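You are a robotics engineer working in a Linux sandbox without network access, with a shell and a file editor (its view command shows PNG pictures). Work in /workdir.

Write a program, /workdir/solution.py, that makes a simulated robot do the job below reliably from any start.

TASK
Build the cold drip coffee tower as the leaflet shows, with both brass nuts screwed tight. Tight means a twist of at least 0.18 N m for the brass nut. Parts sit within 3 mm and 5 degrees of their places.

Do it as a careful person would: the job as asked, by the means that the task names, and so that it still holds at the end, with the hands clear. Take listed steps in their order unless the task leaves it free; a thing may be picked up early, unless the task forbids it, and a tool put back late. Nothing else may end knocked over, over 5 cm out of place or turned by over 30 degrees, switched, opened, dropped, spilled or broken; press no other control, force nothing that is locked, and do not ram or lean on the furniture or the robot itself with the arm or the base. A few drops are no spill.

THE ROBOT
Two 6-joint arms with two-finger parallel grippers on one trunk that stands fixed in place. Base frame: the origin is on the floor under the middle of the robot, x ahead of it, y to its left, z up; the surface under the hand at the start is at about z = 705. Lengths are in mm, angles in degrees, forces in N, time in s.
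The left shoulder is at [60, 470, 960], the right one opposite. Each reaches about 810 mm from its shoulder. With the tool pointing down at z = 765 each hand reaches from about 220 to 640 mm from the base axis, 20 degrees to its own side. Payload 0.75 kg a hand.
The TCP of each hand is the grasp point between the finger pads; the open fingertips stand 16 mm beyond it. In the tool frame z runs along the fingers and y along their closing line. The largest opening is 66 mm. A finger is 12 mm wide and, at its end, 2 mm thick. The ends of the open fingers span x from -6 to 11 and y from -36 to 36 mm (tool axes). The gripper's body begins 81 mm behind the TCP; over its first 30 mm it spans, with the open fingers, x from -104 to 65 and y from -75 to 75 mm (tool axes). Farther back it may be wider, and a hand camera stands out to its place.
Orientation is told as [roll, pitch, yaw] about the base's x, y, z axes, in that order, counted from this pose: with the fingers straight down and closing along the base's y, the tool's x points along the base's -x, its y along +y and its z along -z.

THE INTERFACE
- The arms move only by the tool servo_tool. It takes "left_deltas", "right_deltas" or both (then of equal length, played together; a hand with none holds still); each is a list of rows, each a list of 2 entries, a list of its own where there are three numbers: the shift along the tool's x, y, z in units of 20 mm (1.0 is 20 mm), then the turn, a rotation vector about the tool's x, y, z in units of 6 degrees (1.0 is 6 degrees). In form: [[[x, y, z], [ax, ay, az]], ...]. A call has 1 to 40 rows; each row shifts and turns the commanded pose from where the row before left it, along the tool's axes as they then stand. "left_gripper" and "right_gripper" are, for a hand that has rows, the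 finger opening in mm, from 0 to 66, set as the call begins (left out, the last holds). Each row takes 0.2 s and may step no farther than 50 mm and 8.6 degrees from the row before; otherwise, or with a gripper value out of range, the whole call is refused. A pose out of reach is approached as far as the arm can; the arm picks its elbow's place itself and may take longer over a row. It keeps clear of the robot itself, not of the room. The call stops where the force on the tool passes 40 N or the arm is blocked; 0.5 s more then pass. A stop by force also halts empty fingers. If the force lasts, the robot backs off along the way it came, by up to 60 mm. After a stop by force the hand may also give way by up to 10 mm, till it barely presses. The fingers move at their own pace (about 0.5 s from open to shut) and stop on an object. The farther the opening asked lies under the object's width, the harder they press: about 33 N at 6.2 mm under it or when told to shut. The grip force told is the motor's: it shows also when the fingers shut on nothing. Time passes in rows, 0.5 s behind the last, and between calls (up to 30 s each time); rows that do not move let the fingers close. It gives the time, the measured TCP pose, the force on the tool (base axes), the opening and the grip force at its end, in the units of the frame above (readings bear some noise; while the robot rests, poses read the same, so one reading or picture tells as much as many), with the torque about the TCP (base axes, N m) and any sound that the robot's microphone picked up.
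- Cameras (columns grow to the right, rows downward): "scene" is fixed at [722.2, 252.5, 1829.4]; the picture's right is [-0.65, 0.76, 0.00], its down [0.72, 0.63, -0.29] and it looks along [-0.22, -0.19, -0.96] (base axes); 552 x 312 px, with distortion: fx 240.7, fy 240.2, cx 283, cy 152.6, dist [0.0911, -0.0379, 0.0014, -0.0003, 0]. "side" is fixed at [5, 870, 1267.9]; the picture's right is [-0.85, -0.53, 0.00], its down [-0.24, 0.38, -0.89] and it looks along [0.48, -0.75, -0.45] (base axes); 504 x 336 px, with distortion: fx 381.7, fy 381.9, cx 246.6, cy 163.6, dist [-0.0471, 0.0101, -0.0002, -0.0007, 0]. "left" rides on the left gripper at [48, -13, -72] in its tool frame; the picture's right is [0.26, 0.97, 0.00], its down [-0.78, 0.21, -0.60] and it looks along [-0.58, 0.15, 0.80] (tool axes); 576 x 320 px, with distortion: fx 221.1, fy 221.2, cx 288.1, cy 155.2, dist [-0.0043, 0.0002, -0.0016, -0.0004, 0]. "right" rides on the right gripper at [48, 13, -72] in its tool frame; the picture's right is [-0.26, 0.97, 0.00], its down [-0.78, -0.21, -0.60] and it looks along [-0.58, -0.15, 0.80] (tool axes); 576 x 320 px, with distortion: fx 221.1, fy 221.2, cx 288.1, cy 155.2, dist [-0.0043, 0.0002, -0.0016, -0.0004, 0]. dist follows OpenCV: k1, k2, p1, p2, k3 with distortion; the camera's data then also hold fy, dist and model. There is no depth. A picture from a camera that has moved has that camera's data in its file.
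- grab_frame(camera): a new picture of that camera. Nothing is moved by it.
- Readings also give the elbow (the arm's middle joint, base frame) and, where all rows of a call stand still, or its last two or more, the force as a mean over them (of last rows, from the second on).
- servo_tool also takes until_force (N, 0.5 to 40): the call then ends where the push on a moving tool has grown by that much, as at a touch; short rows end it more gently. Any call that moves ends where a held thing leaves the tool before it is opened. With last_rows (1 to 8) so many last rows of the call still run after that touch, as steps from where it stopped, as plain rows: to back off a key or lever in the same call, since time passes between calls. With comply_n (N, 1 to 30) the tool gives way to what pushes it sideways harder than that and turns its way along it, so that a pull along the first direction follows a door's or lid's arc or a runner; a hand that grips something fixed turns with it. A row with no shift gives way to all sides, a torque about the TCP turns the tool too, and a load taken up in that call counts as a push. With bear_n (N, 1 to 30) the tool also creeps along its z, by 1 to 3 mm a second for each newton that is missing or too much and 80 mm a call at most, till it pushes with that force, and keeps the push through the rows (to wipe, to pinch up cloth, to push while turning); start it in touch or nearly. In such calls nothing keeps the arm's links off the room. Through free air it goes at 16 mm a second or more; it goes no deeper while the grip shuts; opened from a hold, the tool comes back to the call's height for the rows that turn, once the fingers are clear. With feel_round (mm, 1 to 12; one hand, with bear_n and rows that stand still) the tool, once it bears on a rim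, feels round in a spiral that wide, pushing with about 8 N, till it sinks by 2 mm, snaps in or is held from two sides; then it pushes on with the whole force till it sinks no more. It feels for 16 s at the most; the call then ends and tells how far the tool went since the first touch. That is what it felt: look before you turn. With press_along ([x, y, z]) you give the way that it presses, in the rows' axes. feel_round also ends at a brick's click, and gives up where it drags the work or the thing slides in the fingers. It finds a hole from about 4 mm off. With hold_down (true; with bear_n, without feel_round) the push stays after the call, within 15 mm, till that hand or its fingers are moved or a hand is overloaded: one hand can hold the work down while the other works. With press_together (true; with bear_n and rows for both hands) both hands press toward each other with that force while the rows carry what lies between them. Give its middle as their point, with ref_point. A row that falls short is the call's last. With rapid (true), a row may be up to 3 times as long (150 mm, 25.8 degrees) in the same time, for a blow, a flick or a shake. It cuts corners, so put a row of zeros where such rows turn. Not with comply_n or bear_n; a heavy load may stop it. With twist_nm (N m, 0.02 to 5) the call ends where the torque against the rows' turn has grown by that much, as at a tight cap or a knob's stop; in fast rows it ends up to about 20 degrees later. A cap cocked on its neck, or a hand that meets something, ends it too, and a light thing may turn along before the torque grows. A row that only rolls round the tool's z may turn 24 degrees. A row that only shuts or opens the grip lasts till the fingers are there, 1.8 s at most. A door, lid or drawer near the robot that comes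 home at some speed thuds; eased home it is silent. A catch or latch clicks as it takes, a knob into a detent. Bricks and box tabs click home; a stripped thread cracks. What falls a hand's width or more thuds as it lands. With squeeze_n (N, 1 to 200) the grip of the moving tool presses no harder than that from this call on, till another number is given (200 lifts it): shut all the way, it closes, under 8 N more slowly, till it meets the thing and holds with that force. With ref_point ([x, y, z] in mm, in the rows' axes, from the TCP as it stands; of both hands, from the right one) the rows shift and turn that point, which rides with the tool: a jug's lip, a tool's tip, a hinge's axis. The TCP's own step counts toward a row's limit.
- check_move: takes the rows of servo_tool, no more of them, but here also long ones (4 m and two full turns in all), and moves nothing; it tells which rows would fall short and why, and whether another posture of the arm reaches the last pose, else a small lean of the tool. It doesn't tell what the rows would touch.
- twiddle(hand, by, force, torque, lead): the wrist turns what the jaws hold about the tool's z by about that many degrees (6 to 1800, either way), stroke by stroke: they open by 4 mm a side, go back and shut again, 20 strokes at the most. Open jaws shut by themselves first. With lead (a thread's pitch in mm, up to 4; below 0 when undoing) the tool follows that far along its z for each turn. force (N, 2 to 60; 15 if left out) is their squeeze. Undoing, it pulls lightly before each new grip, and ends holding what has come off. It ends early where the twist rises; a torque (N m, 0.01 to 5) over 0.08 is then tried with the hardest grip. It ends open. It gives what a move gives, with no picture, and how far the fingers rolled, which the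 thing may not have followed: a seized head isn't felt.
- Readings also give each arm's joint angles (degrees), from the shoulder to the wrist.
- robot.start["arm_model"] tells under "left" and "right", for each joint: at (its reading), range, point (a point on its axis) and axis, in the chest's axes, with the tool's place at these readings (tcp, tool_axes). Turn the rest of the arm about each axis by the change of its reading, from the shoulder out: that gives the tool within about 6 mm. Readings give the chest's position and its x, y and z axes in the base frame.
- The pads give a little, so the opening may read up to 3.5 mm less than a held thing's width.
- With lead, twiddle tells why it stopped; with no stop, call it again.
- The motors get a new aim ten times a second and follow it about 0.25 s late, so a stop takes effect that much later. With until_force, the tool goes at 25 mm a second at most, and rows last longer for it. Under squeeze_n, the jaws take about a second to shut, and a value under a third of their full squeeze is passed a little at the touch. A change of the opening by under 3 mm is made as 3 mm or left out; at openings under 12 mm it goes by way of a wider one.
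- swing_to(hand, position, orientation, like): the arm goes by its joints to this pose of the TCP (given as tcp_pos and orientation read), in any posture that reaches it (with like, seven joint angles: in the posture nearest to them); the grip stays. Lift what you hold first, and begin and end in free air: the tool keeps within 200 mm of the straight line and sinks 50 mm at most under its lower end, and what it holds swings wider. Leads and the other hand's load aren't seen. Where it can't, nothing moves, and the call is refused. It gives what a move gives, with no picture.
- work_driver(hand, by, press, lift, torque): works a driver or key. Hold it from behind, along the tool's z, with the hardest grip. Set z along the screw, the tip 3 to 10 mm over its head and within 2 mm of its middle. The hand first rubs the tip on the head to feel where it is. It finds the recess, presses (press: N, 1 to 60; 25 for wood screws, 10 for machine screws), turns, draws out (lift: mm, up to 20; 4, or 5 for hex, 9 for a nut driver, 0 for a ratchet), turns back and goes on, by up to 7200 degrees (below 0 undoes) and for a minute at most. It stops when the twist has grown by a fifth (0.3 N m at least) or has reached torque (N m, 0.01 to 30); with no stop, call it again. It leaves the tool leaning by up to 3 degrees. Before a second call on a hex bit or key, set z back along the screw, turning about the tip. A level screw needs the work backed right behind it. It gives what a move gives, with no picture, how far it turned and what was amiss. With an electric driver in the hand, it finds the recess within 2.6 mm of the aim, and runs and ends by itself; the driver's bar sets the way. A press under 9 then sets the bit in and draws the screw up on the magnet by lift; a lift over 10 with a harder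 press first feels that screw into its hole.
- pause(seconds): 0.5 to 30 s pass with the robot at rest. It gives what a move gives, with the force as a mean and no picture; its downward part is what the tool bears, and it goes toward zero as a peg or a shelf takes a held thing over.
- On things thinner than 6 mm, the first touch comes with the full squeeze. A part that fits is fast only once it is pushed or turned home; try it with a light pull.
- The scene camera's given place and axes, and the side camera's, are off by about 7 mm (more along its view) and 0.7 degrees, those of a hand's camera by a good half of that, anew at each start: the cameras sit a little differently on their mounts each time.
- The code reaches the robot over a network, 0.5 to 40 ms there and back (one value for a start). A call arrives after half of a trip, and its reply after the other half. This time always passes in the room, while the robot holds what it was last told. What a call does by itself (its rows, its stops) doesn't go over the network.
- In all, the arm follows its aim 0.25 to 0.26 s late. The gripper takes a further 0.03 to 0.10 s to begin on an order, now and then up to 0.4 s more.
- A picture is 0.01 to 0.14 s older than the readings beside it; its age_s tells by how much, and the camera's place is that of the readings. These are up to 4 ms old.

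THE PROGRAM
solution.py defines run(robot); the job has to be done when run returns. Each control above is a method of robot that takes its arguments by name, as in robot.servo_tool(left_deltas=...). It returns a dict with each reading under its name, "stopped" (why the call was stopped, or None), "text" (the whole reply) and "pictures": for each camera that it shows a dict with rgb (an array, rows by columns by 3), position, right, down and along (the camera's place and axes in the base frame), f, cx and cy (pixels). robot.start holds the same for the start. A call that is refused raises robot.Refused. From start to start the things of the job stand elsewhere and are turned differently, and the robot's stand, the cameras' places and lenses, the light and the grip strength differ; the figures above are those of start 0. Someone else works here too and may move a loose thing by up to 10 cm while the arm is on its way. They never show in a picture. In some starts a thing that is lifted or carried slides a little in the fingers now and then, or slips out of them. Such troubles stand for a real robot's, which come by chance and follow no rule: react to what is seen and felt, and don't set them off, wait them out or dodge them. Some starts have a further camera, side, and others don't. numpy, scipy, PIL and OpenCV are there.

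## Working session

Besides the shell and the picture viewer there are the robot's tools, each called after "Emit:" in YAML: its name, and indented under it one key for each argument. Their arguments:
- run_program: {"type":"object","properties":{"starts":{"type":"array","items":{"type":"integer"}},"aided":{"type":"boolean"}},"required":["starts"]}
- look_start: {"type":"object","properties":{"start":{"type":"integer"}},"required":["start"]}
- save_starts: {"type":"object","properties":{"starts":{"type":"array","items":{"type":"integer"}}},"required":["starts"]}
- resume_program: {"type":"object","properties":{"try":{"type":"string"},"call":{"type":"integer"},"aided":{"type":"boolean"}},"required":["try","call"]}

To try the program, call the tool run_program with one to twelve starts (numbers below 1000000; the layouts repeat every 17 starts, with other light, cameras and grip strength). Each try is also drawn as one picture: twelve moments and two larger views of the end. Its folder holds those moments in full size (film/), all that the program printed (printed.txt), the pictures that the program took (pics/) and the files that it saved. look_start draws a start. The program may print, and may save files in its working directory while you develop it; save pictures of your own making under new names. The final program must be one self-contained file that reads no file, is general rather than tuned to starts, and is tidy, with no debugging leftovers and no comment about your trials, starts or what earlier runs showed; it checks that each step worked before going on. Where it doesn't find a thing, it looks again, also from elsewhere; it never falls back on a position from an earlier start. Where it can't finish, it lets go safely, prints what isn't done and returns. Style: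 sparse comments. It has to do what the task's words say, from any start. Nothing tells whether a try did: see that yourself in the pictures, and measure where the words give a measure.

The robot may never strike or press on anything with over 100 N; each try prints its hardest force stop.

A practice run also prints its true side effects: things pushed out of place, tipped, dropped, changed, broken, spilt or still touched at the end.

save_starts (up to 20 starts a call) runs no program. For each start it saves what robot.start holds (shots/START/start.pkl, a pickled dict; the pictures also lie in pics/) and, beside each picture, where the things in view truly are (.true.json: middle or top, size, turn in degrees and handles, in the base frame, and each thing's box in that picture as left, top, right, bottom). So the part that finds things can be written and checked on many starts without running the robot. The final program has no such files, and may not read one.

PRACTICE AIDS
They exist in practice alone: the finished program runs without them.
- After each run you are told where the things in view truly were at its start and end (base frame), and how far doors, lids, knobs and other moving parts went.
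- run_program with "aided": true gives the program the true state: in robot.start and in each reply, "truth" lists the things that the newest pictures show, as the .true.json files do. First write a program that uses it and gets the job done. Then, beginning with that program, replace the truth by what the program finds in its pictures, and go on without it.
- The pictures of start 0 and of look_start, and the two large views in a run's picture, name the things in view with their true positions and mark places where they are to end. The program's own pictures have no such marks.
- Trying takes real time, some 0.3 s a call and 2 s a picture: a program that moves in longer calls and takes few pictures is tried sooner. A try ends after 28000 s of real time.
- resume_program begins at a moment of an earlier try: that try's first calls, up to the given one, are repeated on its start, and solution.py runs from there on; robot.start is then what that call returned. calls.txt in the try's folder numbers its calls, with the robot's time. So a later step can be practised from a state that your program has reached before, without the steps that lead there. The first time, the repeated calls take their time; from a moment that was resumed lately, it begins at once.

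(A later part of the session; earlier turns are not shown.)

```bash
cd /workdir && sed -n 1,290p src/m_tower.py
```

```text
# ---------------------------------------------------------------- building the tower

Slot = collections.namedtuple("Slot", "kind x z gates")

# Where each part's foot sits on the base, and the openings (receiver, height on it) that it has to pass.
RODS = [("base", 223)]
STACK = [Slot("jar", 0, 21, [("base", 25)]),
         Slot("strainer", 0, 76, [("jar", 62)]),
         Slot("shelf", 0, 105, RODS),
         Slot("cup", 0, 99, [("shelf", 10)]),
         Slot("filter", 0, 118.5, [("cup", 64)]),
         Slot("spreader", 0, 157, [("filter", 66), ("cup", 64)]),
         Slot("sleeve", ROD, 115, RODS),
         Slot("sleeve", -ROD, 115, RODS),
         Slot("shelf", 0, 199, RODS),
         Slot("nut", ROD, 216, RODS),
         Slot("nut", -ROD, 216, RODS),
         Slot("tank", 0, 195, [("shelf", 10)]),
         Slot("valve", 0, 190, [("tank", 17)]),
         Slot("lid", 0, 263.3, [("valve", 100), ("tank", 74)])]
NUT_SEAT, STROKE = 209.0, rad(300)
# A nut is tight once it has borne the first of these twists in one stroke, the second in two, and so on.
TWISTS = 0.25, 0.22, 0.2, 0.18


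class Builder(Hands):
    """Stacks the parts on the base."""

    def __init__(self, robot):
        super().__init__(robot)
        self.tower, self.slots, self.watcher = [], [], None
        self.goal, self.laid, self.setbacks, self.twists = None, None, 0, []

    def receiver(self, gate):
        return [b for b in self.tower if b.kind == gate[0]][-1]

    def mouth(self, slot, k, like=None):
        """The part's pose when its foot is level with a gate, turned as nearly like the given pose as fits."""
        R, gate = self.tower[0].T[:3, :3], slot.gates[k]
        if like is not None and slot.kind == "shelf":
            R = R @ rz(np.pi * (like[:3, 0] @ R[:, 0] < 0))
        elif like is not None:
            R = turn_onto(like[:3, 2], R[:, 2]) @ like[:3, :3]
        return pose(apply(self.receiver(gate).T, (slot.x, 0, gate[1])), R)

    def seat(self, slot, like=None):
        T = self.mouth(slot, -1, like)
        return T @ pose((0, 0, slot.z - (inverse(self.tower[0].T) @ T)[2, 3]))

    def above(self, slot, like=None):
        receiver, height = self.receiver(slot.gates[0]), slot.gates[0][1]
        rim = 0 if receiver.kind == "base" else receiver.shape.height - height
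        return shifted(self.mouth(slot, 0, like), (rim + 22) * EZ)

    def stations(self, slot, like=None):
        low, high = self.seat(slot, like), self.above(slot, like)
        return [shifted(low, (high - low)[:3, 3] * k) for k in np.linspace(0, 1, 2 + int((high - low)[2, 3] / 50))]

    def level(self):
        """Stands the tower's model upright on the table again and draws its parts toward their seats."""
        base = self.tower[0]
        level = pose(base.middle, turn_onto(base.T[:3, 2], EZ)) @ pose(-base.middle) @ base.T
        level[2, 3] = TABLE
        for part, slot in zip(self.tower[1:], self.slots):
            T = inverse(base.T) @ part.T
            R = rz(np.pi * (T[0, 0] < 0)) if part.kind == "shelf" else levelled(T)[:3, :3]
            part.T = level @ nudged(T, 0.4 * difference(pose((slot.x, 0, slot.z), R), T))
        base.T = level

    def fit_held(self, arm, loose, views, reach):
        """Fits the held part to the views, also as if it had slid in the fingers."""
        part, start, trials = arm.held, arm.held.T, []
        slides = [-down * EZ for down in np.arange(0, max(part.shape.height - inverse(arm.hold)[2, 3], 0) + 15, 8)]
        slides += [along * start[:3, 0] for along in (-18, -9, 9, 18) if part.kind == "shelf"]
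        for slide in slides:
            part.T = shifted(start, slide)
            fit([loose(part)], views, self.things, reach, views)
            doubt = 10 * slide.any() + (4 * not_brass(part, views[0]) if part.kind == "sleeve" else 0)
            trials.append((part.seen * (part.score - 0.4) - doubt, part.T))
        part.T = max(trials, key=lambda t: t[0])[1]
        say("    slid", (part.T - start)[:3, 3], [round(t[0]) for t in trials]) if part.T is not trials[0][1] else 0  # DEV

    def measure(self, arm, part, loose, reach=14):
        """Fits tower and part to new pictures, in the arm's own frame; tells whether both were found."""
        own = arm.look()
        views, tower, others = [own], self.tower, self.things
        on_base = inverse(tower[0].T) @ part.T
        self.level()
        part.T = arm.T @ arm.hold if arm.held is part else tower[0].T @ on_base
        if self.watcher is not None:
            side = self.watcher.look()
            side.hidden = hand_solids(arm)
            fit([freedom(tower, (3, 3, 1.5), (0.3, 0.3, 1))], [side], others, 10, [side])
            seen_from = inverse(tower[0].T) @ side.T
            views.append(side)
        fit([freedom(tower, (2, 2, 1.5), (0.4, 0.4, 0.6))], [own], others, 14, [own])
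        if self.watcher is not None:
            side.T = tower[0].T @ seen_from
        if arm.held is part:
            self.fit_held(arm, loose, views, reach)
        else:
            part.T = tower[0].T @ on_base
            fit([loose(part)], views, others, reach, views)
        play = [freedom([b], (0.7, 0.7, 0.2), (0.4, 0.4, 0.4 * (b.kind == "shelf"))) for b in tower[1:]]
        fit([freedom(tower, (1.5, 1.5, 1), (0.3, 0.3, 0.4)), loose(part)] + play, views, others, 4, [own])
        found = sum(b.score * b.seen for b in tower) / (sum(b.seen for b in tower) + 1)
        found = found > 0.45 and part.score > 0.35
        if found and arm.held is part:
            arm.hold = inverse(arm.T) @ part.T
        say("    measured", round(sum(b.score * b.seen for b in tower) / (sum(b.seen for b in tower) + 1), 2), round(part.score, 2), part.seen)  # DEV
        keep(views, tower + [part], others)  # DEV
        return found

    def gauge(self, arm):
        """Measures how the held part lies to the tower, also after it has slid in the fingers."""
        axes, pinch = arm.T[:3, :3], apply(arm.T, PINCH)
        for wide in (1, 2.5):
            play = (2.5 * wide, 1.2, 2.5 * wide), (1.5, 4 * wide, 1.2 * wide)
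            if self.measure(arm, arm.held, lambda part: freedom([part], *play, axes, pinch), int(14 * wide)):
                return
        raise Trouble(f"the {arm.held.kind} or the tower is not to be seen")

    def thread(self, arm, slot, k):
        """Lowers the held part through a gate."""
        part = arm.held
        depth = min(7.0, (self.mouth(slot, k) - self.seat(slot))[2, 3] + 2)
        lever = ROD if part.kind == "shelf" else min(part.shape.tubes[0, 1], 12)

        def goal(height):
            return shifted(self.mouth(slot, k, arm.T @ arm.hold), height * EZ) @ inverse(arm.hold)

        def miss():
            self.gauge(arm)
            x = difference(part.T, self.mouth(slot, k, part.T))
            say("    off gate", x[:3], deg(x[3:]))  # DEV
            return x

        for attempt in range(8):
            for again in range(4 if k == 0 else 1):
                if k == 0:
                    arm.sink(goal(6))
                else:
                    arm.line(goal(3), 6)
                x = miss()
                if norm(x[:2]) + ROD * abs(x[5]) < 0.8 + 0.25 * again and norm(x[3:5]) < rad(1.5 + 0.5 * again):
                    break
            arm.advance(-(x[2] + depth) * EZ)
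            for radii in ((2, 3), (3, 4.5), ()):
                x = miss()
                sunk = x[2] + lever * norm(x[3:5]) < min(0.6 * attempt - 2.2, -1)
                if sunk and norm(x[:2]) < 4 + 0.5 * attempt:
                    return
                if sunk or not radii or norm(x[3:5]) > rad(15):
                    break
                say("    stir", radii)  # DEV
                arm.stir(goal(-depth), radii)
            arm.line(shifted(arm.T, (7 + max(-x[2], 0)) * EZ), 5)
            if norm(x[3:5]) > rad(15):
                self.goal = None
                raise Trouble(f"the {part.kind} has turned in the fingers")
        raise Trouble(f"the {part.kind} does not go in")

    def lower(self, arm, slot):
        """Brings the threaded part down to its seat, or as near as the hand can; it slides the rest by itself."""
        part, before = arm.held, np.inf
        for _ in range(5):
            x = difference(part.T, self.seat(slot, part.T))
            say("    off seat", x[:3], deg(x[3:]))  # DEV
            if norm(x[:2]) > 7:
                raise Trouble(f"the {part.kind} comes down beside its seat")
            if x[2] < 1.5 or x[2] > before - 0.8:
                return
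            if x[2] > 12:
                arm.line(self.seat(slot, part.T) @ inverse(arm.hold), 6)
            else:
                arm.advance(-(x[2] + 0.5) * EZ)
            before = x[2]
            self.gauge(arm)

    def bring(self, arm, slot):
        """Carries the held part over its slot and has the other hand watch."""
        part = arm.held
        self.travel(arm, arm.reach(self.above(slot, self.goal) @ inverse(arm.hold)))
        part.T = arm.T @ arm.hold
        postures = [arm.q, arm.reach(self.seat(slot, part.T) @ inverse(arm.hold))]
        r = 6 if part.kind == "shelf" else part.shape.tubes[:, 1].max() + 2
        ring = [r * rz(a)[:, 0] + [x, 0, 0] for a in np.arange(6) * 1.05 for x in ((-ROD, ROD) if r == 6 else (0,))]
        points = np.vstack([apply(shifted(T, z * EZ), ring) for T, z in (
            (self.above(slot), 4), (self.above(slot), -20), (self.above(slot), -40), (self.seat(slot), 12),
            (self.above(slot), 0.5 * part.shape.height))])
        landmarks = np.vstack([apply(b.T, b.shape.fixed[::40, :3]) for b in self.tower[-4:]])
        self.watcher = self.post(arm, points, landmarks, postures, 200.0 if slot.kind == "shelf" else 160.0)
        self.gauge(arm)
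        postures = [arm.ik(T @ inverse(arm.hold)) for T in self.stations(slot, part.T)]
        palm = hand_balls(arm.opening, arm.side)[2 * len(FINGER):]
        say("    palm room", self.room(arm, postures, palm, self.obstacles(), False).min()) if all(q is not None for q in postures) else 0  # DEV
        if any(q is None for q in postures) or self.room(arm, postures, palm, self.obstacles(), False).min() < 0:
            self.goal = None
            raise Trouble(f"the {part.kind} is held so that the hand cannot take it to its seat")

    def dismiss(self):
        if self.watcher is not None:
            self.park(self.watcher)
        self.watcher = None

    def over_slot(self, part, slot):
        """How far a part at its slot has to rise to be free of the tower."""
        x = difference(self.above(slot), part.T)
        return max(x[2], 0) if norm(x[:2]) < 30 else 0

    def fetch(self, slot):
        """Picks up a part for the slot, after setting it down in a handier pose if need be; gives the arm."""
        goals = self.stations(slot)
        for _ in range(4):
            loose = [b for b in self.things if b.kind == slot.kind and b not in self.tower]
            plan = max((self.planner(b, styles(b.kind)[0])(goals) for b in loose), key=lambda p: p.merit)
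            say(f"  {slot.kind} plan", plan.merit, plan.arm and plan.arm.name, plan.part.middle, deg(plan.part.tilt), plan.arm and plan.grasp[:3, 3], plan.arm and deg(angle(plan.grasp[:3, 2], -EZ)))  # DEV
            detour = self.rearrangement(plan.part, goals) if plan.merit < len(self.tried) else None
            if detour is None and plan.merit < 0:
                break
            say("  detour", detour and (detour.merit, detour.arm.name, detour.goal[:3, 3], detour.goal[:3, 2], deg(angle(detour.grasp[:3, 2], -EZ)))) if detour else 0  # DEV
            self.goal = None if detour else plan.goal
            self.pick(detour or plan, max(45, self.over_slot(plan.part, slot)))
            self.setbacks = 0
            if detour is None:
                return plan.arm
            self.set_down(detour.arm, detour.goal)
            self.tried = []
            self.regain()
        raise Trouble(f"no grasp takes the {slot.kind} to the tower")

    def seated(self, part, slot):
        x = difference(part.T, self.seat(slot, part.T))
        say("    placed", x[:3], deg(x[3:]))  # DEV
        return norm(x[:2]) < 4.5 and -10 < x[2] < 3 and norm(x[3:]) < rad(5)

    def lay(self, slot):
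        """Puts a part on its seat, lets it go and looks whether it has stayed there."""
        arm = next((arm for arm in self.arms if arm.held is not None), None) or self.fetch(slot)
        part = arm.held
        self.bring(arm, slot)
        for k in range(len(slot.gates)):
            self.thread(arm, slot, k)
        self.lower(arm, slot)
        self.release(arm)
        self.lost.append(part)
        for up in (22, 10):
            arm.line(shifted(arm.T, up * EZ), 8, rest=2)
            part.T = self.seat(slot, part.T)
            found = self.measure(arm, part, lambda b: freedom([b], (1.8, 1.8, 2.5), (2.5, 2.5, 0.5)))
            if found and self.seated(part, slot):
                self.laid = self.lost.pop()
                arm.line(shifted(arm.T, 25 * EZ))
                return
        raise Trouble(f"the {part.kind} does not sit right")

    def install(self, slot):
        if self.laid is None:
            self.lay(slot)
            self.dismiss()
        if slot.kind == "nut":
            self.screw(self.laid)
            slot = slot._replace(z=NUT_SEAT)
        self.tower.append(self.laid)
        self.slots.append(slot)
        self.laid, self.tried, self.twists = None, [], []
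        self.level()

    # ------------------------------------------------------------ getting over troubles

    def resight(self):
        """Finds the tower again, wherever near it has been pushed."""
        base, parts = self.tower[0], self.tower + [self.laid] * (self.laid is not None)
        views = self.look_at(base.middle + 0.5 * max(b.middle[2] - TABLE for b in parts) * EZ)
        others = [b for b in self.obstacles(*parts) if b in self.things]
        on_base, start, trials = [inverse(base.T) @ b.T for b in parts], base.T, []

        def put(T):
            for body, local in zip(parts, on_base):
                body.T = T @ local

        for turn in rad(np.arange(-30, 31, 3)):
            put(start @ spin(turn))
            merit, offset = sweep(parts, views, others, lattice(114, 3))
            trials.append((merit, shifted(base.T, offset)))
        put(max(trials, key=lambda t: t[0])[1])
        score = fit([freedom(parts, (4, 4, 1), (0.2, 0.2, 2))], views, others, 12)
        say("  resight", score, difference(base.T, start)[:3], deg(difference(base.T, start)[5]), [round(b.score, 2) for b in parts])  # DEV
```

```bash
cd /workdir && sed -n 290,560p src/m_tower.py; cat src/y_run.py
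```

```text
        say("  resight", score, difference(base.T, start)[:3], deg(difference(base.T, start)[5]), [round(b.score, 2) for b in parts])  # DEV
        keep(views, parts, others)  # DEV
        if score < 0.4:
            put(start)
            raise Trouble("the tower is not to be seen")
        self.level()

    @property
    def slot(self):
        return STACK[min(len(self.slots), len(STACK) - 1)]

    def back_off(self, arm):
        """Takes a hand away from whatever it touches; a threaded part is let go, as it might drag the tower along."""
        arm.anchor()
        part = arm.held
        if part is not None:
            arm.send([], 4)
            part.T = arm.T @ arm.hold
            x = difference(part.T, self.mouth(self.slot, 0))
            if abs(arm.opening + 1.2 - arm.style.width) > 5 or norm(x[:2]) < 5 and x[2] < -5:
                say("  lost from the hand", part.kind, arm.opening, part.middle)  # DEV
                arm.held = None
                self.lost.append(part)
            else:
                arm.line(shifted(arm.T, self.over_slot(part, self.slot) * EZ), 8)
        if arm.held is None and abs(arm.ik(arm.hand_pose(*PARK)) - arm.q).max() > rad(5):
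            # Fingers that are shut on nothing may stand in a hole.
            if arm.opening > 3:
                arm.grip(min(OPEN, arm.opening + 22 if part is None else arm.style.opening))
            away = shifted(arm.T @ pose((0, 0, -25)), 15 * EZ)
            if arm.ik(away) is not None:
                arm.line(away)

    def regain(self):
        """Finds the parts that are not where they were known to be, also on the tower."""
        while self.lost:
            part, slot, floors = self.lost[-1], self.slot, []
            if norm((part.T - self.tower[0].T)[:2, 3]) < 200:
                tops = [s.z + SHAPES[s.kind].height for s in self.slots if s.kind == "shelf" or s is self.slots[-1]]
                gates = [self.mouth(slot, k)[2, 3] - TABLE for k in range(len(slot.gates))]
                for z in [slot.z, 25] + tops + gates:
                    if all(abs(TABLE + z - 3 - floor) > 7 for floor in floors):
                        floors.append(TABLE + z - 3)
            self.find_again(part, floors)
            self.lost = [b for b in self.lost if b is not part]
            if self.seated(part, slot):
                self.laid = part

    def recover(self):
        """Frees the hands after a step has failed and looks how things stand; a hold that fails again is given up."""
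        self.watcher, self.setbacks = None, self.setbacks + 1
        at_tower = any(norm((arm.T - self.tower[0].T)[:2, 3]) < 160 for arm in self.arms)
        for arm in self.arms:
            self.back_off(arm)
        if at_tower:
            self.resight()
        for arm in self.arms:
            if arm.held is not None and (self.setbacks > 2 or self.goal is None):
                self.put_aside(arm)
        self.regain()

    def persist(self, step, *args):
        for attempt in range(9):
            try:
                if attempt:
                    self.recover()
                return step(*args)
            except MISHAPS as trouble:
                reason = trouble
                troubled(self, trouble)  # DEV
        raise reason

    def build(self):
        self.survey()
        self.take_stock(["board", "board", "base"] + [slot.kind for slot in STACK])
        self.tower = [b for b in self.things if b.kind == "base"]
        self.level()
        checkpoint(self, "stock")  # DEV
        self.persist(self.draw_near)
        checkpoint(self, "near")  # DEV
        self.go_on()  # DEV

    def go_on(self):  # DEV
        for slot in STACK[len(self.slots):]:
            self.persist(self.install, slot)
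            checkpoint(self, str(len(self.slots)))  # DEV
        for arm in self.arms:
            self.park(arm)

    def give_up(self):
        """Puts back what a hand holds and takes both hands away."""
        for arm in self.arms:
            with contextlib.suppress(*MISHAPS):
                self.back_off(arm)
                if arm.held is not None:
                    self.put_aside(arm)
        for arm in self.arms:
            with contextlib.suppress(*MISHAPS):
                self.park(arm)

    # ------------------------------------------------------------ screwing the nuts

    def around(self, arm, nut, up=0.0):
        """The upright tool on the nut's axis, wound back for a stroke."""
        T = pose(nut.T[:3, 3] + (19 + up) * EZ, ry(np.pi))
        return T @ spin(-STROKE / 2 - arm.reach(T)[5])

    def way_left(self, arm, nut):
        """Looks how high the nut still stands over the shelf."""
        if not self.measure(arm, nut, lambda nut: freedom([nut], (0.5, 0.5, 1.2), (0.5, 0.5, 0))):
            if self.setbacks > 1:
                self.laid, self.lost = None, [nut]
            raise Trouble("the nut is not to be seen on its rod")
        return (inverse(self.tower[0].T) @ nut.T)[2, 3] - NUT_SEAT

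    def tighten(self, arm, idle, step):
        """Turns the gripped nut till it stalls in the pads or the stroke ends; gives the most twist that it bore."""
        twists, turned, width = [], 0.0, arm.opening
        while twists or turned < STROKE - rad(45):
            if not twists:
                start = arm.T
            turn = rad(10) if twists else step
            twist, turned = arm.roll(turn, 2) - idle, turned + turn
            say("      twist", deg(turned), twist, arm.opening, (arm.T - start)[:2, 3])  # DEV
            if twists or twist > 0.09:
                twists.append(twist)
                slipping = abs(arm.opening - width) > 1 or norm((arm.T - start)[:2, 3]) > 2.5
                if slipping or twist > 0.33 or twists[0] + 0.1 * len(twists) > 0.47:
                    break
        return max(twists, default=0.0)

    def screw(self, nut):
        """Runs a nut that sits on its rod down to the shelf and tightens it."""
        arm = min(self.arms, key=lambda arm: norm(arm.shoulder - nut.middle))
        self.park(self.other(arm))
        arm.grip(44, 4)
        self.travel(arm, arm.reach(self.around(arm, nut, 25)))
        idle = []
        for stroke in range(18):
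            left = self.way_left(arm, nut)
            off = difference(arm.T, self.around(arm, nut))[:3]
            say("    stroke", stroke, left, off)  # DEV
            if norm(off[:2]) > 2.5 or abs(off[2]) > 4:
                arm.sink(self.around(arm, nut), 0.8)
                arm.relax()
            else:
                arm.send([shifted(arm.aim, -off * [0.6, 0.6, 0.8])])
            arm.grip(0, 6, squeeze_n=200)
            if abs(arm.opening - 28) > 2.5:
                raise Trouble("the fingers missed the nut")
            if left > 3.5 and stroke < 4:
                idle.append(arm.roll(STROKE, 2))
            else:
                step = 10 if max(self.twists, default=0) > 0.15 else 20 if left < 2.2 else 30
                self.twists.append(self.tighten(arm, np.median(idle or [0.13]), rad(step)))
            arm.grip(44, 2)
            if any(twist > enough for twist, enough in zip(sorted(self.twists, reverse=True), TWISTS)):
                arm.line(shifted(arm.T, 20 * EZ))
                left = self.way_left(arm, nut)
                say("    tight at", left, np.array(self.twists))  # DEV
                if left > 2.5:
                    self.twists = []
                    raise Trouble("the nut jams above the shelf")
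                return
            arm.roll(-STROKE / 2 - arm.q[5], 1)
        raise Trouble("the nut does not get tight")

    # ------------------------------------------------------------ drawing the base near

    def rod_grasp(self, arm, poses):
        """The best hold on the arm's own rod with the base at all these poses, and its ease."""
        base = self.tower[0]
        x = ROD * arm.side * np.sign(base.T[1, 0])
        grasps = [pose((x, 0, 0), base.T[:3, :3].T) @ grasp(height, rad(heading) * -arm.side, rad(lean))
                  for height in (48, 65, 85) for heading in range(-30, 91, 15) for lean in (50, 58, 66)]
        least = np.full(len(grasps), 14.0)
        for T, back in [(T, 0) for T in poses] + [(poses[0], 50), (poses[-1], 35)]:
            tools = [T @ G @ pose((0, 0, -back)) for G in grasps]
            least = np.minimum(least, ease(arm, tools, 40, self.obstacles(base), Body("base", T)))
            hand = hand_balls(40, arm.side)
            across = [(apply(inverse(T) @ tool, hand[:, :3])[:, 0] * np.sign(x) - hand[:, 3]).min() for tool in tools]
            least = np.minimum(least, np.array(across) - 5)
        least -= np.array([0.03 * G[2, 3] + abs(G[0, 2]) - 2 for G in grasps])
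        return grasps[least.argmax()], least.max()

    def site(self):
        """Where on the table both hands reach the tower best."""
        base = self.tower[0]
        boards = [b for b in self.things if b.kind == "board"]
        nearest = np.mean([b.middle[0] for b in boards]) - 135 if boards else base.middle[0] - 150
        balls, bodies = base.shape.balls(), self.obstacles(base)
        balls = balls[balls[:, 2] < 23] + [0, 0, 0.1, 0]
        goals = [pose((x, y, TABLE), base.T[:3, :3]) for x in max(nearest, 345) + np.arange(0, 100, 10)
                 for y in base.T[1, 3] + np.arange(-80, 81, 10)]
        for T in sorted(goals, key=lambda T: T[0, 3] + 0.9 * abs(T[1, 3] + 15) + 0.1 * abs((T - base.T)[1, 3])):
            steps = [shifted(base.T, (T - base.T)[:3, 3] * k) for k in np.linspace(0, 1, 8)]
            room = [min(b.shape.distance(apply(inverse(b.T) @ S, balls[:, :3])).min() - 6 for b in bodies)
                    for S in steps]
            if min(room) > min(room[0] - 1, 10):
                return T
        return base.T

    def sight_base(self, arms):
        base = self.tower[0]  # DEV
        views = [arm.look() for arm in arms]
        for view, arm in zip(views, arms):
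            view.hidden = hand_solids(self.other(arm))
        before = base.T  # DEV
        score = fit([freedom(self.tower, (5, 5, 1), (0.2, 0.2, 2))], views, self.things, 16)
        say("    base", score, difference(base.T, before)[:3], deg(difference(base.T, before)[3:]))  # DEV
        keep(views, self.tower, self.things)  # DEV
        self.level()
        return score > 0.35

    def draw_near(self):
        """Slides the base by its rods to where both hands reach it."""
        base, goal = self.tower[0], self.site()
        say("  site", goal[:3, 3], "from", base.T[:3, 3])  # DEV
        if norm((goal - base.T)[:3, 3]) < 15:
            return
        path = [shifted(base.T, (goal - base.T)[:3, 3] * k) for k in np.linspace(0, 1, 4)]
        holds = [self.rod_grasp(arm, path) for arm in self.arms]
        say("  rods", [(round(m, 1), G[:3, 3], G[:3, 2]) for G, m in holds])  # DEV
        if min(merit for _, merit in holds) < 0:
            raise Trouble("the base's rods are out of reach")
        for arm, (G, _) in zip(self.arms, holds):
            arm.grip(40, 4)
            self.travel(arm, arm.reach(base.T @ G @ pose((0, 0, -50))))
        if not self.sight_base(self.arms):
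            raise Trouble("the base is not where it was")
        for arm, (G, _) in zip(self.arms, holds):
            arm.glide(base.T @ G)
            arm.grip(0, 7, squeeze_n=15)
            say("    opening", arm.opening)  # DEV
        if all(abs(arm.opening - 13) < 3 for arm in self.arms):
            way = (goal - base.T)[:3, 3]
            shares = np.linspace(0, 1, int(norm(way) / 7) + 2)
            starts = [arm.T for arm in self.arms]
            rows = {arm.name + "_deltas": arm.rows(arm.aims_through([shifted(T, way * k) for k in shares]))
                    for arm, T in zip(self.arms, starts)}
            longest = max(map(len, rows.values())) + 1
            reply = self.arms[0].call("servo_tool", **{k: r + [STILL] * (longest - len(r)) for k, r in rows.items()})
            if reply["stopped"]:
                for arm in self.arms:
                    arm.anchor()
            base.T = shifted(base.T, np.mean([(arm.T - T)[:3, 3] for arm, T in zip(self.arms, starts)], 0) * [1, 1, 0])
            say("    dragged", reply["stopped"], base.T[:3, 3])  # DEV
        for arm in self.arms:
            arm.relax()
        for arm in self.arms:
            arm.grip(40)
            arm.line(arm.T @ pose((0, 0, -35)), rest=2)
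        found = self.sight_base(self.arms)
        for arm in self.arms:
            self.park(arm)
        if not found or norm((goal - base.T)[:3, 3]) > 15:
            raise Trouble("the base did not come along")


def run(robot):
    builder = Builder(robot)
    try:
        builder.build()
    except Exception as trouble:
        builder.give_up()
        print(f"Stopped: {trouble}. Not done: " + (", ".join(s.kind for s in STACK[len(builder.slots):]) or "parking"))
```

```bash
cd /workdir && cat src/b_shapes.py | sed -n 1,177p; sed -n 95,206p src/a_geom.py
```

```text
# ---------------------------------------------------------------- shapes

class Shape:
    """A rigid thing of upright tubes (r_in, r_out, z0, z1[, x]) and plates (dx, dy, z0, z1, holes as (x, r))."""

    def __init__(self, tubes=(), plates=(), wires=(), rings=()):
        self.tubes = np.array([(*t, 0)[:5] for t in tubes], float).reshape(-1, 5)
        self.plates = plates
        rings = list(rings) + [(r, z, t[4]) for t in self.tubes for r in t[:2] for z in t[2:4] if r > 0]
        lines = list(wires)
        for dx, dy, z0, z1, holes in plates:
            rings += [(r, z, x) for x, r in holes for z in (z0, z1)]
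            corners = itertools.product((-dx, dx), (-dy, dy), (z0, z1))
            lines += [(a, b) for a, b in itertools.combinations(corners, 2) if np.count_nonzero(np.subtract(a, b)) == 1]
        self.rings = [ring for ring in rings if rings.count(ring) == 1]
        pieces = []
        for r, z, x in self.rings:
            a = np.linspace(0, 2 * np.pi, int(max(24, r * 5)), endpoint=False)
            out = np.c_[np.cos(a), np.sin(a), 0 * a]
            pieces.append(np.c_[r * out + [x, 0, z], np.cross(EZ, out) * r * a[1]])
        pieces += [self.line(a, b) for a, b in lines]
        self.fixed = np.vstack(pieces)
        self.corners = self.fixed[ConvexHull(self.fixed[:, :3], qhull_options="QJ").vertices, :3]
        low, high = self.fixed[:, :3].min(0), self.fixed[:, :3].max(0)
        self.middle, self.height = (low + high) / 2, high[2]
        self.radius = norm(self.fixed[:, :3] - self.middle, axis=1).max()

    @staticmethod
    def line(a, b):
        n = int(norm(np.subtract(b, a)) / 1.2) + 1
        step = np.subtract(b, a) / n
        return np.c_[a + step * (np.arange(n)[:, None] + 0.5), np.tile(step, (n, 1))]

    def edges(self, eye):
        """Points on the edges and outlines seen from the eye, each with the step to its neighbour."""
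        pieces = [self.fixed]
        for _, r, z0, z1, x in self.tubes:
            away = np.hypot(eye[0] - x, eye[1])
            if away > r * 1.02:
                for a in np.arctan2(eye[1], eye[0] - x) + np.array([1, -1]) * np.arccos(r / away):
                    u, v = x + r * np.cos(a), r * np.sin(a)
                    pieces.append(self.line((u, v, z0), (u, v, z1)))
        both = np.vstack(pieces)
        return both[:, :3], both[:, 3:]

    def blocks(self, points, eye, skin=0.25):
        """Which of the straight ways from the points to the eye pass through the thing."""
        d = eye - points
        d = np.where(abs(d) < 1e-6, 1e-6, d)
        hit = np.zeros(len(points), bool)
        for r0, r1, z0, z1, x in self.tubes:
            t = np.clip((np.array([[z0 + skin], [z1 - skin]]) - points[:, 2]) / d[:, 2], 0, 1)
            p, a = points[:, :2] - [x, 0], (d[:, :2] ** 2).sum(1)
            b, c = (p * d[:, :2]).sum(1), (p * p).sum(1)
            nearest = np.clip(-b / a, t.min(0), t.max(0))
            hit |= ((t[0] != t[1]) & ((a * nearest + 2 * b) * nearest + c < (r1 - skin) ** 2)
                    & (((a * t + 2 * b) * t + c).max(0) > (r0 + skin) ** 2))
        for dx, dy, z0, z1, holes in self.plates:
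            box = np.array([[[skin - dx, skin - dy, z0 + skin]], [[dx - skin, dy - skin, z1 - skin]]])
            t = (box - points) / d
            t = np.clip([t.min(0).max(1), t.max(0).min(1)], 0, 1)
            inside = t[0] < t[1]
            ends = points[:, :2] + t[:, :, None] * d[:, :2]
            for x, r in holes:
                inside &= norm(ends - [x, 0], axis=2).max(0) > r + skin
            hit |= inside
        return hit

    def distance(self, points):
        x, y, z = points.T
        least = np.full(len(points), np.inf)
        for r0, r1, z0, z1, at in self.tubes:
            r = np.hypot(x - at, y)
            least = np.minimum(least, outside(np.maximum(r - r1, r0 - r) if r0 else r - r1, np.maximum(z0 - z, z - z1)))
        for dx, dy, z0, z1, holes in self.plates:
            flat = outside(abs(x) - dx, abs(y) - dy)
            for at, r in holes:
                flat = np.maximum(flat, r - np.hypot(x - at, y))
            least = np.minimum(least, outside(flat, np.maximum(z0 - z, z - z1)))
        return least

    def balls(self):
        """Balls (x, y, z, r) that roughly make up the outside."""
        balls = [filled(-dx, dx, -dy, dy, z0, z1, 6) for dx, dy, z0, z1, _ in self.plates]
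        for _, r, z0, z1, x in self.tubes:
            small = min(r, 5, (z1 - z0) / 2 + 1)
            turns = np.linspace(0, 2 * np.pi, int((r - small) * 0.8) + 1, endpoint=False)
            balls.append([(x + (r - small) * np.cos(a), (r - small) * np.sin(a), z, small)
                          for z in spread(z0, z1, small, 2.5) for a in turns])
        return np.vstack(balls)


class Hull:
    """A convex shape that only hides things."""

    def __init__(self, corners, skin=1.5):
        self.planes = ConvexHull(corners).equations - [0, 0, 0, skin]
        self.middle = np.mean(corners, axis=0)
        self.radius = norm(corners - self.middle, axis=1).max() + 2 * skin

    def blocks(self, points, eye):
        rate = (eye - points) @ self.planes[:, :3].T + 1e-9
        t = -(points @ self.planes[:, :3].T + self.planes[:, 3]) / rate
        return np.where(rate < 0, t, 0).max(1).clip(0) < np.where(rate > 0, t, 1).min(1).clip(max=1)


def outside(a, b):
    return np.hypot(np.maximum(a, 0), np.maximum(b, 0)) + np.minimum(np.maximum(a, b), 0)


def spread(a, b, r, pitch=1.3):
    if b - a <= 2 * r:
        return [(a + b) / 2]
    return np.linspace(a + 0.9 * r, b - 0.9 * r, int((b - a - 1.8 * r) / (pitch * r)) + 2)


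def filled(x0, x1, y0, y1, z0, z1, r):
    return np.array(list(itertools.product(spread(x0, x1, r), spread(y0, y1, r), spread(z0, z1, r), [r])))


class Body:
    """A shape at a pose."""

    def __init__(self, kind, T, shape=None):
        self.kind, self.shape, self.T = kind, shape or SHAPES[kind], T
        self.score, self.seen = 0.0, 0

    @property
    def middle(self):
        return apply(self.T, self.shape.middle)

    @property
    def tilt(self):
        return angle(self.T[:3, 2], EZ)

    def blocks(self, points, eye):
        d = eye - points
        t = np.clip(((self.middle - points) * d).sum(1) / (d * d).sum(1), 0, 1)
        near = norm(points + t[:, None] * d - self.middle, axis=1) < self.shape.radius
        if near.any():
            back = inverse(self.T)
            near[near] = self.shape.blocks(apply(back, points[near]), apply(back, eye))
        return near


ROD = 75.0
SHAPES = {
    "base": Shape([t + (x,) for x in (-ROD, ROD) for t in ((0, 7, 25, 105), (0, 4, 105, 223))],
                  [(100, 60, 0, 25, [])], rings=[(30, 25, 0)]),
    "jar": Shape([(0, 28.5, 0, 3), (26.3, 28.5, 3, 62)]),
    "strainer": Shape([(0, 24.7, 0, 2), (21.8, 24.7, 2, 7), (21.8, 29, 7, 17)]),
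    "shelf": Shape(plates=[(95, 27, 0, 10, [(0, 17.5), (-ROD, 5.5), (ROD, 5.5)])]),
    "cup": Shape([(3, 16.3, 0, 16), (3, 27, 16, 19.5), (24.7, 27, 19.5, 64)]),
    "filter": Shape([(0, 23, 0, 3), (0, 4, 3, 66)]),
    "spreader": Shape([(4.8, 23.3, 0, 6), (4.8, 27, 6, 15)]),
    "sleeve": Shape([(4.8, 9, 0, 84)]),
    "nut": Shape([(4.2, 8.3, 0, 5), (4.2, 14, 5, 16)]),
    "tank": Shape([(4, 16.3, 0, 14), (4, 28.5, 14, 17), (26.2, 28.5, 17, 74)]),
    "valve": Shape([(0, 4, 0, 22), (0, 7, 22, 26), (0, 3.5, 26, 79.5), (0, 6.5, 79.5, 100)]),
    "lid": Shape([(7.4, 24.8, 0, 5.7), (7.4, 28.5, 5.7, 15)]),
    "board": Shape(plates=[(122.5, 170, 0, 9, [])]),
}
SOCKETS = {"sleeve": Shape([(0, 14, 0, 9)]), "valve": Shape([(0, 9, 0, 20)])}

FINGER_EDGES = np.array([[(13.01, 11.32, -7.11), (8.99, 2.95, 12.47)], [(8.39, 0.16, 15.86), (0.16, 0.07, 15.56)],
                         [(-3.11, 0.46, 11.17), (-10.16, 2.38, -8.98)]])


def finger_pieces(opening):
    tip = [(x, y, 16) for x in (-1.5, 9) for y in (0, 2.5)]
    mid = [(x, y, -33) for x in (-19, 18) for y in (6, 22)]
    bump = [(x, y, z) for x, z in ((17, -33), (26, -42), (26, -52), (-24, -52), (-19, -33)) for y in (6, 26)]
    root = [(x, y, z) for x in (-24, 19) for y in (6, 26) for z in (-52, -81)]
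    return [(np.array(piece, float) + [0, opening / 2, 0]) * [1, side, 1]
            for side in (1, -1) for piece in (tip + mid, bump, root)]
def angle(a, b):
    return np.arccos(np.clip(unit(a) @ unit(b), -1, 1))


def turn_onto(a, b):
    axis = np.cross(a, b)
    if norm(axis) < 1e-9:
        axis = np.cross(a, EX if abs(a[0]) < 0.9 else EY)
    return rot(unit(axis) * angle(a, b))


def spin(a):
    return pose(R=rz(a))


def levelled(T):
    """The pose stood upright about its origin."""
    return pose(T[:3, 3], turn_onto(T[:3, 2], EZ) @ T[:3, :3])


def wrap(a):
    return (a + np.pi) % (2 * np.pi) - np.pi


def cross_matrices(v):
    o = np.zeros(len(v))
    return np.stack([o, -v[:, 2], v[:, 1], v[:, 2], o, -v[:, 0], -v[:, 1], v[:, 0], o], 1).reshape(-1, 3, 3)


def camera_pose(picture):
    return pose(picture["position"], squared_up(np.array([picture[k] for k in ("right", "down", "along")]).T))


# ---------------------------------------------------------------- kinematics

class Chain:
    """One arm's kinematics. Angles are radians, signed alike for both arms."""

    JOINTS = [0, 1, 3, 4, 5, 6]

    def __init__(self, start, name):
        model = start["arm_model"][name]
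        chest = np.round(start["chest position"])
        points = np.array(model["point"])[self.JOINTS] + chest
        flip = np.sign(model["axis"][0][2])
        self.signs = np.array([flip, 1, 1, flip, 1, flip])
        self.limits = rad(np.array(model["range"])[self.JOINTS])
        at = rad(np.array(model["at"])[self.JOINTS]) * self.signs
        tool = pose(model["tcp"] + chest, squared_up(np.array(model["tool_axes"]).T))
        self.told_stand = self.stand = pose(points[1])
        upper = (rz(at[0]) @ ry(at[1])).T @ (points[2] - points[1])
        self.upper, self.bend = norm(upper), np.arctan2(upper[0], upper[2])
        self.fore = norm(points[4] - points[2])
        self.hand = norm(tool[:3, 3] - points[4])
        self.told_mount = inverse(tool) @ camera_pose(start["pictures"][name])
        self.mount = self.told_mount.copy()
        self.offsets = np.zeros(6)

    @property
    def shoulder(self):
        return self.stand[:3, 3]

    def links(self, q):
        """Tool pose, joint axes and a point on each axis."""
        waist = self.stand[:3, :3] @ rz(q[0])
        elbow = self.shoulder + self.upper * waist @ ry(q[1] + self.bend)[:, 2]
        fore = waist @ ry(q[1] + q[2])
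        wrist = elbow + self.fore * fore[:, 2]
        rolled = fore @ rz(q[3])
        R = rolled @ ry(q[4]) @ rz(q[5])
        axes = np.array([waist[:, 2], waist[:, 1], waist[:, 1], fore[:, 2], rolled[:, 1], R[:, 2]])
        points = np.array([self.shoulder, self.shoulder, elbow, wrist, wrist, wrist])
        return pose(wrist + self.hand * R[:, 2], R), axes, points

    def fk(self, q):
        return self.links(q)[0]

    def jacobian(self, q, point=None):
        T, axes, points = self.links(q)
        return np.r_[np.cross(axes, (T[:3, 3] if point is None else point) - points).T, axes.T]

    def ik(self, T, near=None):
        """The elbow-up posture for a tool pose, or None out of reach."""
        w = (T[:3, 3] - self.hand * T[:3, 2] - self.shoulder) @ self.stand[:3, :3]
        d = norm(w)
        if not abs(self.upper - self.fore) + 1 < d < self.upper + self.fore - 0.01:
            return None
        q0, slope = np.arctan2(w[1], w[0]), np.arctan2(np.hypot(w[0], w[1]), w[2])
        upper = slope - np.arccos((self.upper ** 2 + d * d - self.fore ** 2) / (2 * self.upper * d))
        fore = slope + np.arccos((self.fore ** 2 + d * d - self.upper ** 2) / (2 * self.fore * d))
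        M = (self.stand[:3, :3] @ rz(q0) @ ry(fore)).T @ T[:3, :3]
        q = np.array([q0, upper - self.bend, fore - upper + self.bend, np.arctan2(M[1, 2], M[0, 2]),
                      np.arccos(np.clip(M[2, 2], -1, 1)), np.arctan2(M[2, 1], -M[2, 0])])
        if near is not None and abs(wrap(q[3] - near[3])) > np.pi / 2:
            q[3:] = wrap(q[3] + np.pi), -q[4], wrap(q[5] + np.pi)
        return q

    def slack(self, q):
        """How far the posture stays from the joint limits, the stretched elbow and the straight wrist."""
        told = q - self.offsets
        return min((told - self.limits[:, 0]).min(), (self.limits[:, 1] - told).min(),
                   q[2] - self.bend - rad(14), q[4] - rad(14), rad(115) - abs(q[3]))

    def read(self, reply, name):
        o = rad(reply[name + "_orientation"])
        T = pose(reply[name + "_tcp_pos"], rz(o[2]) @ ry(o[1]) @ rx(o[0]) @ ry(np.pi))
        rough = rad(np.array(reply[name + "_joint angles"])[self.JOINTS]) * self.signs
        fine = self.ik(self.stand @ inverse(self.told_stand) @ T, rough)
        return fine if fine is not None and abs(fine - rough).max() < rad(0.3) else rough

    def camera(self, told):
        return self.fk(told + self.offsets) @ self.mount
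```

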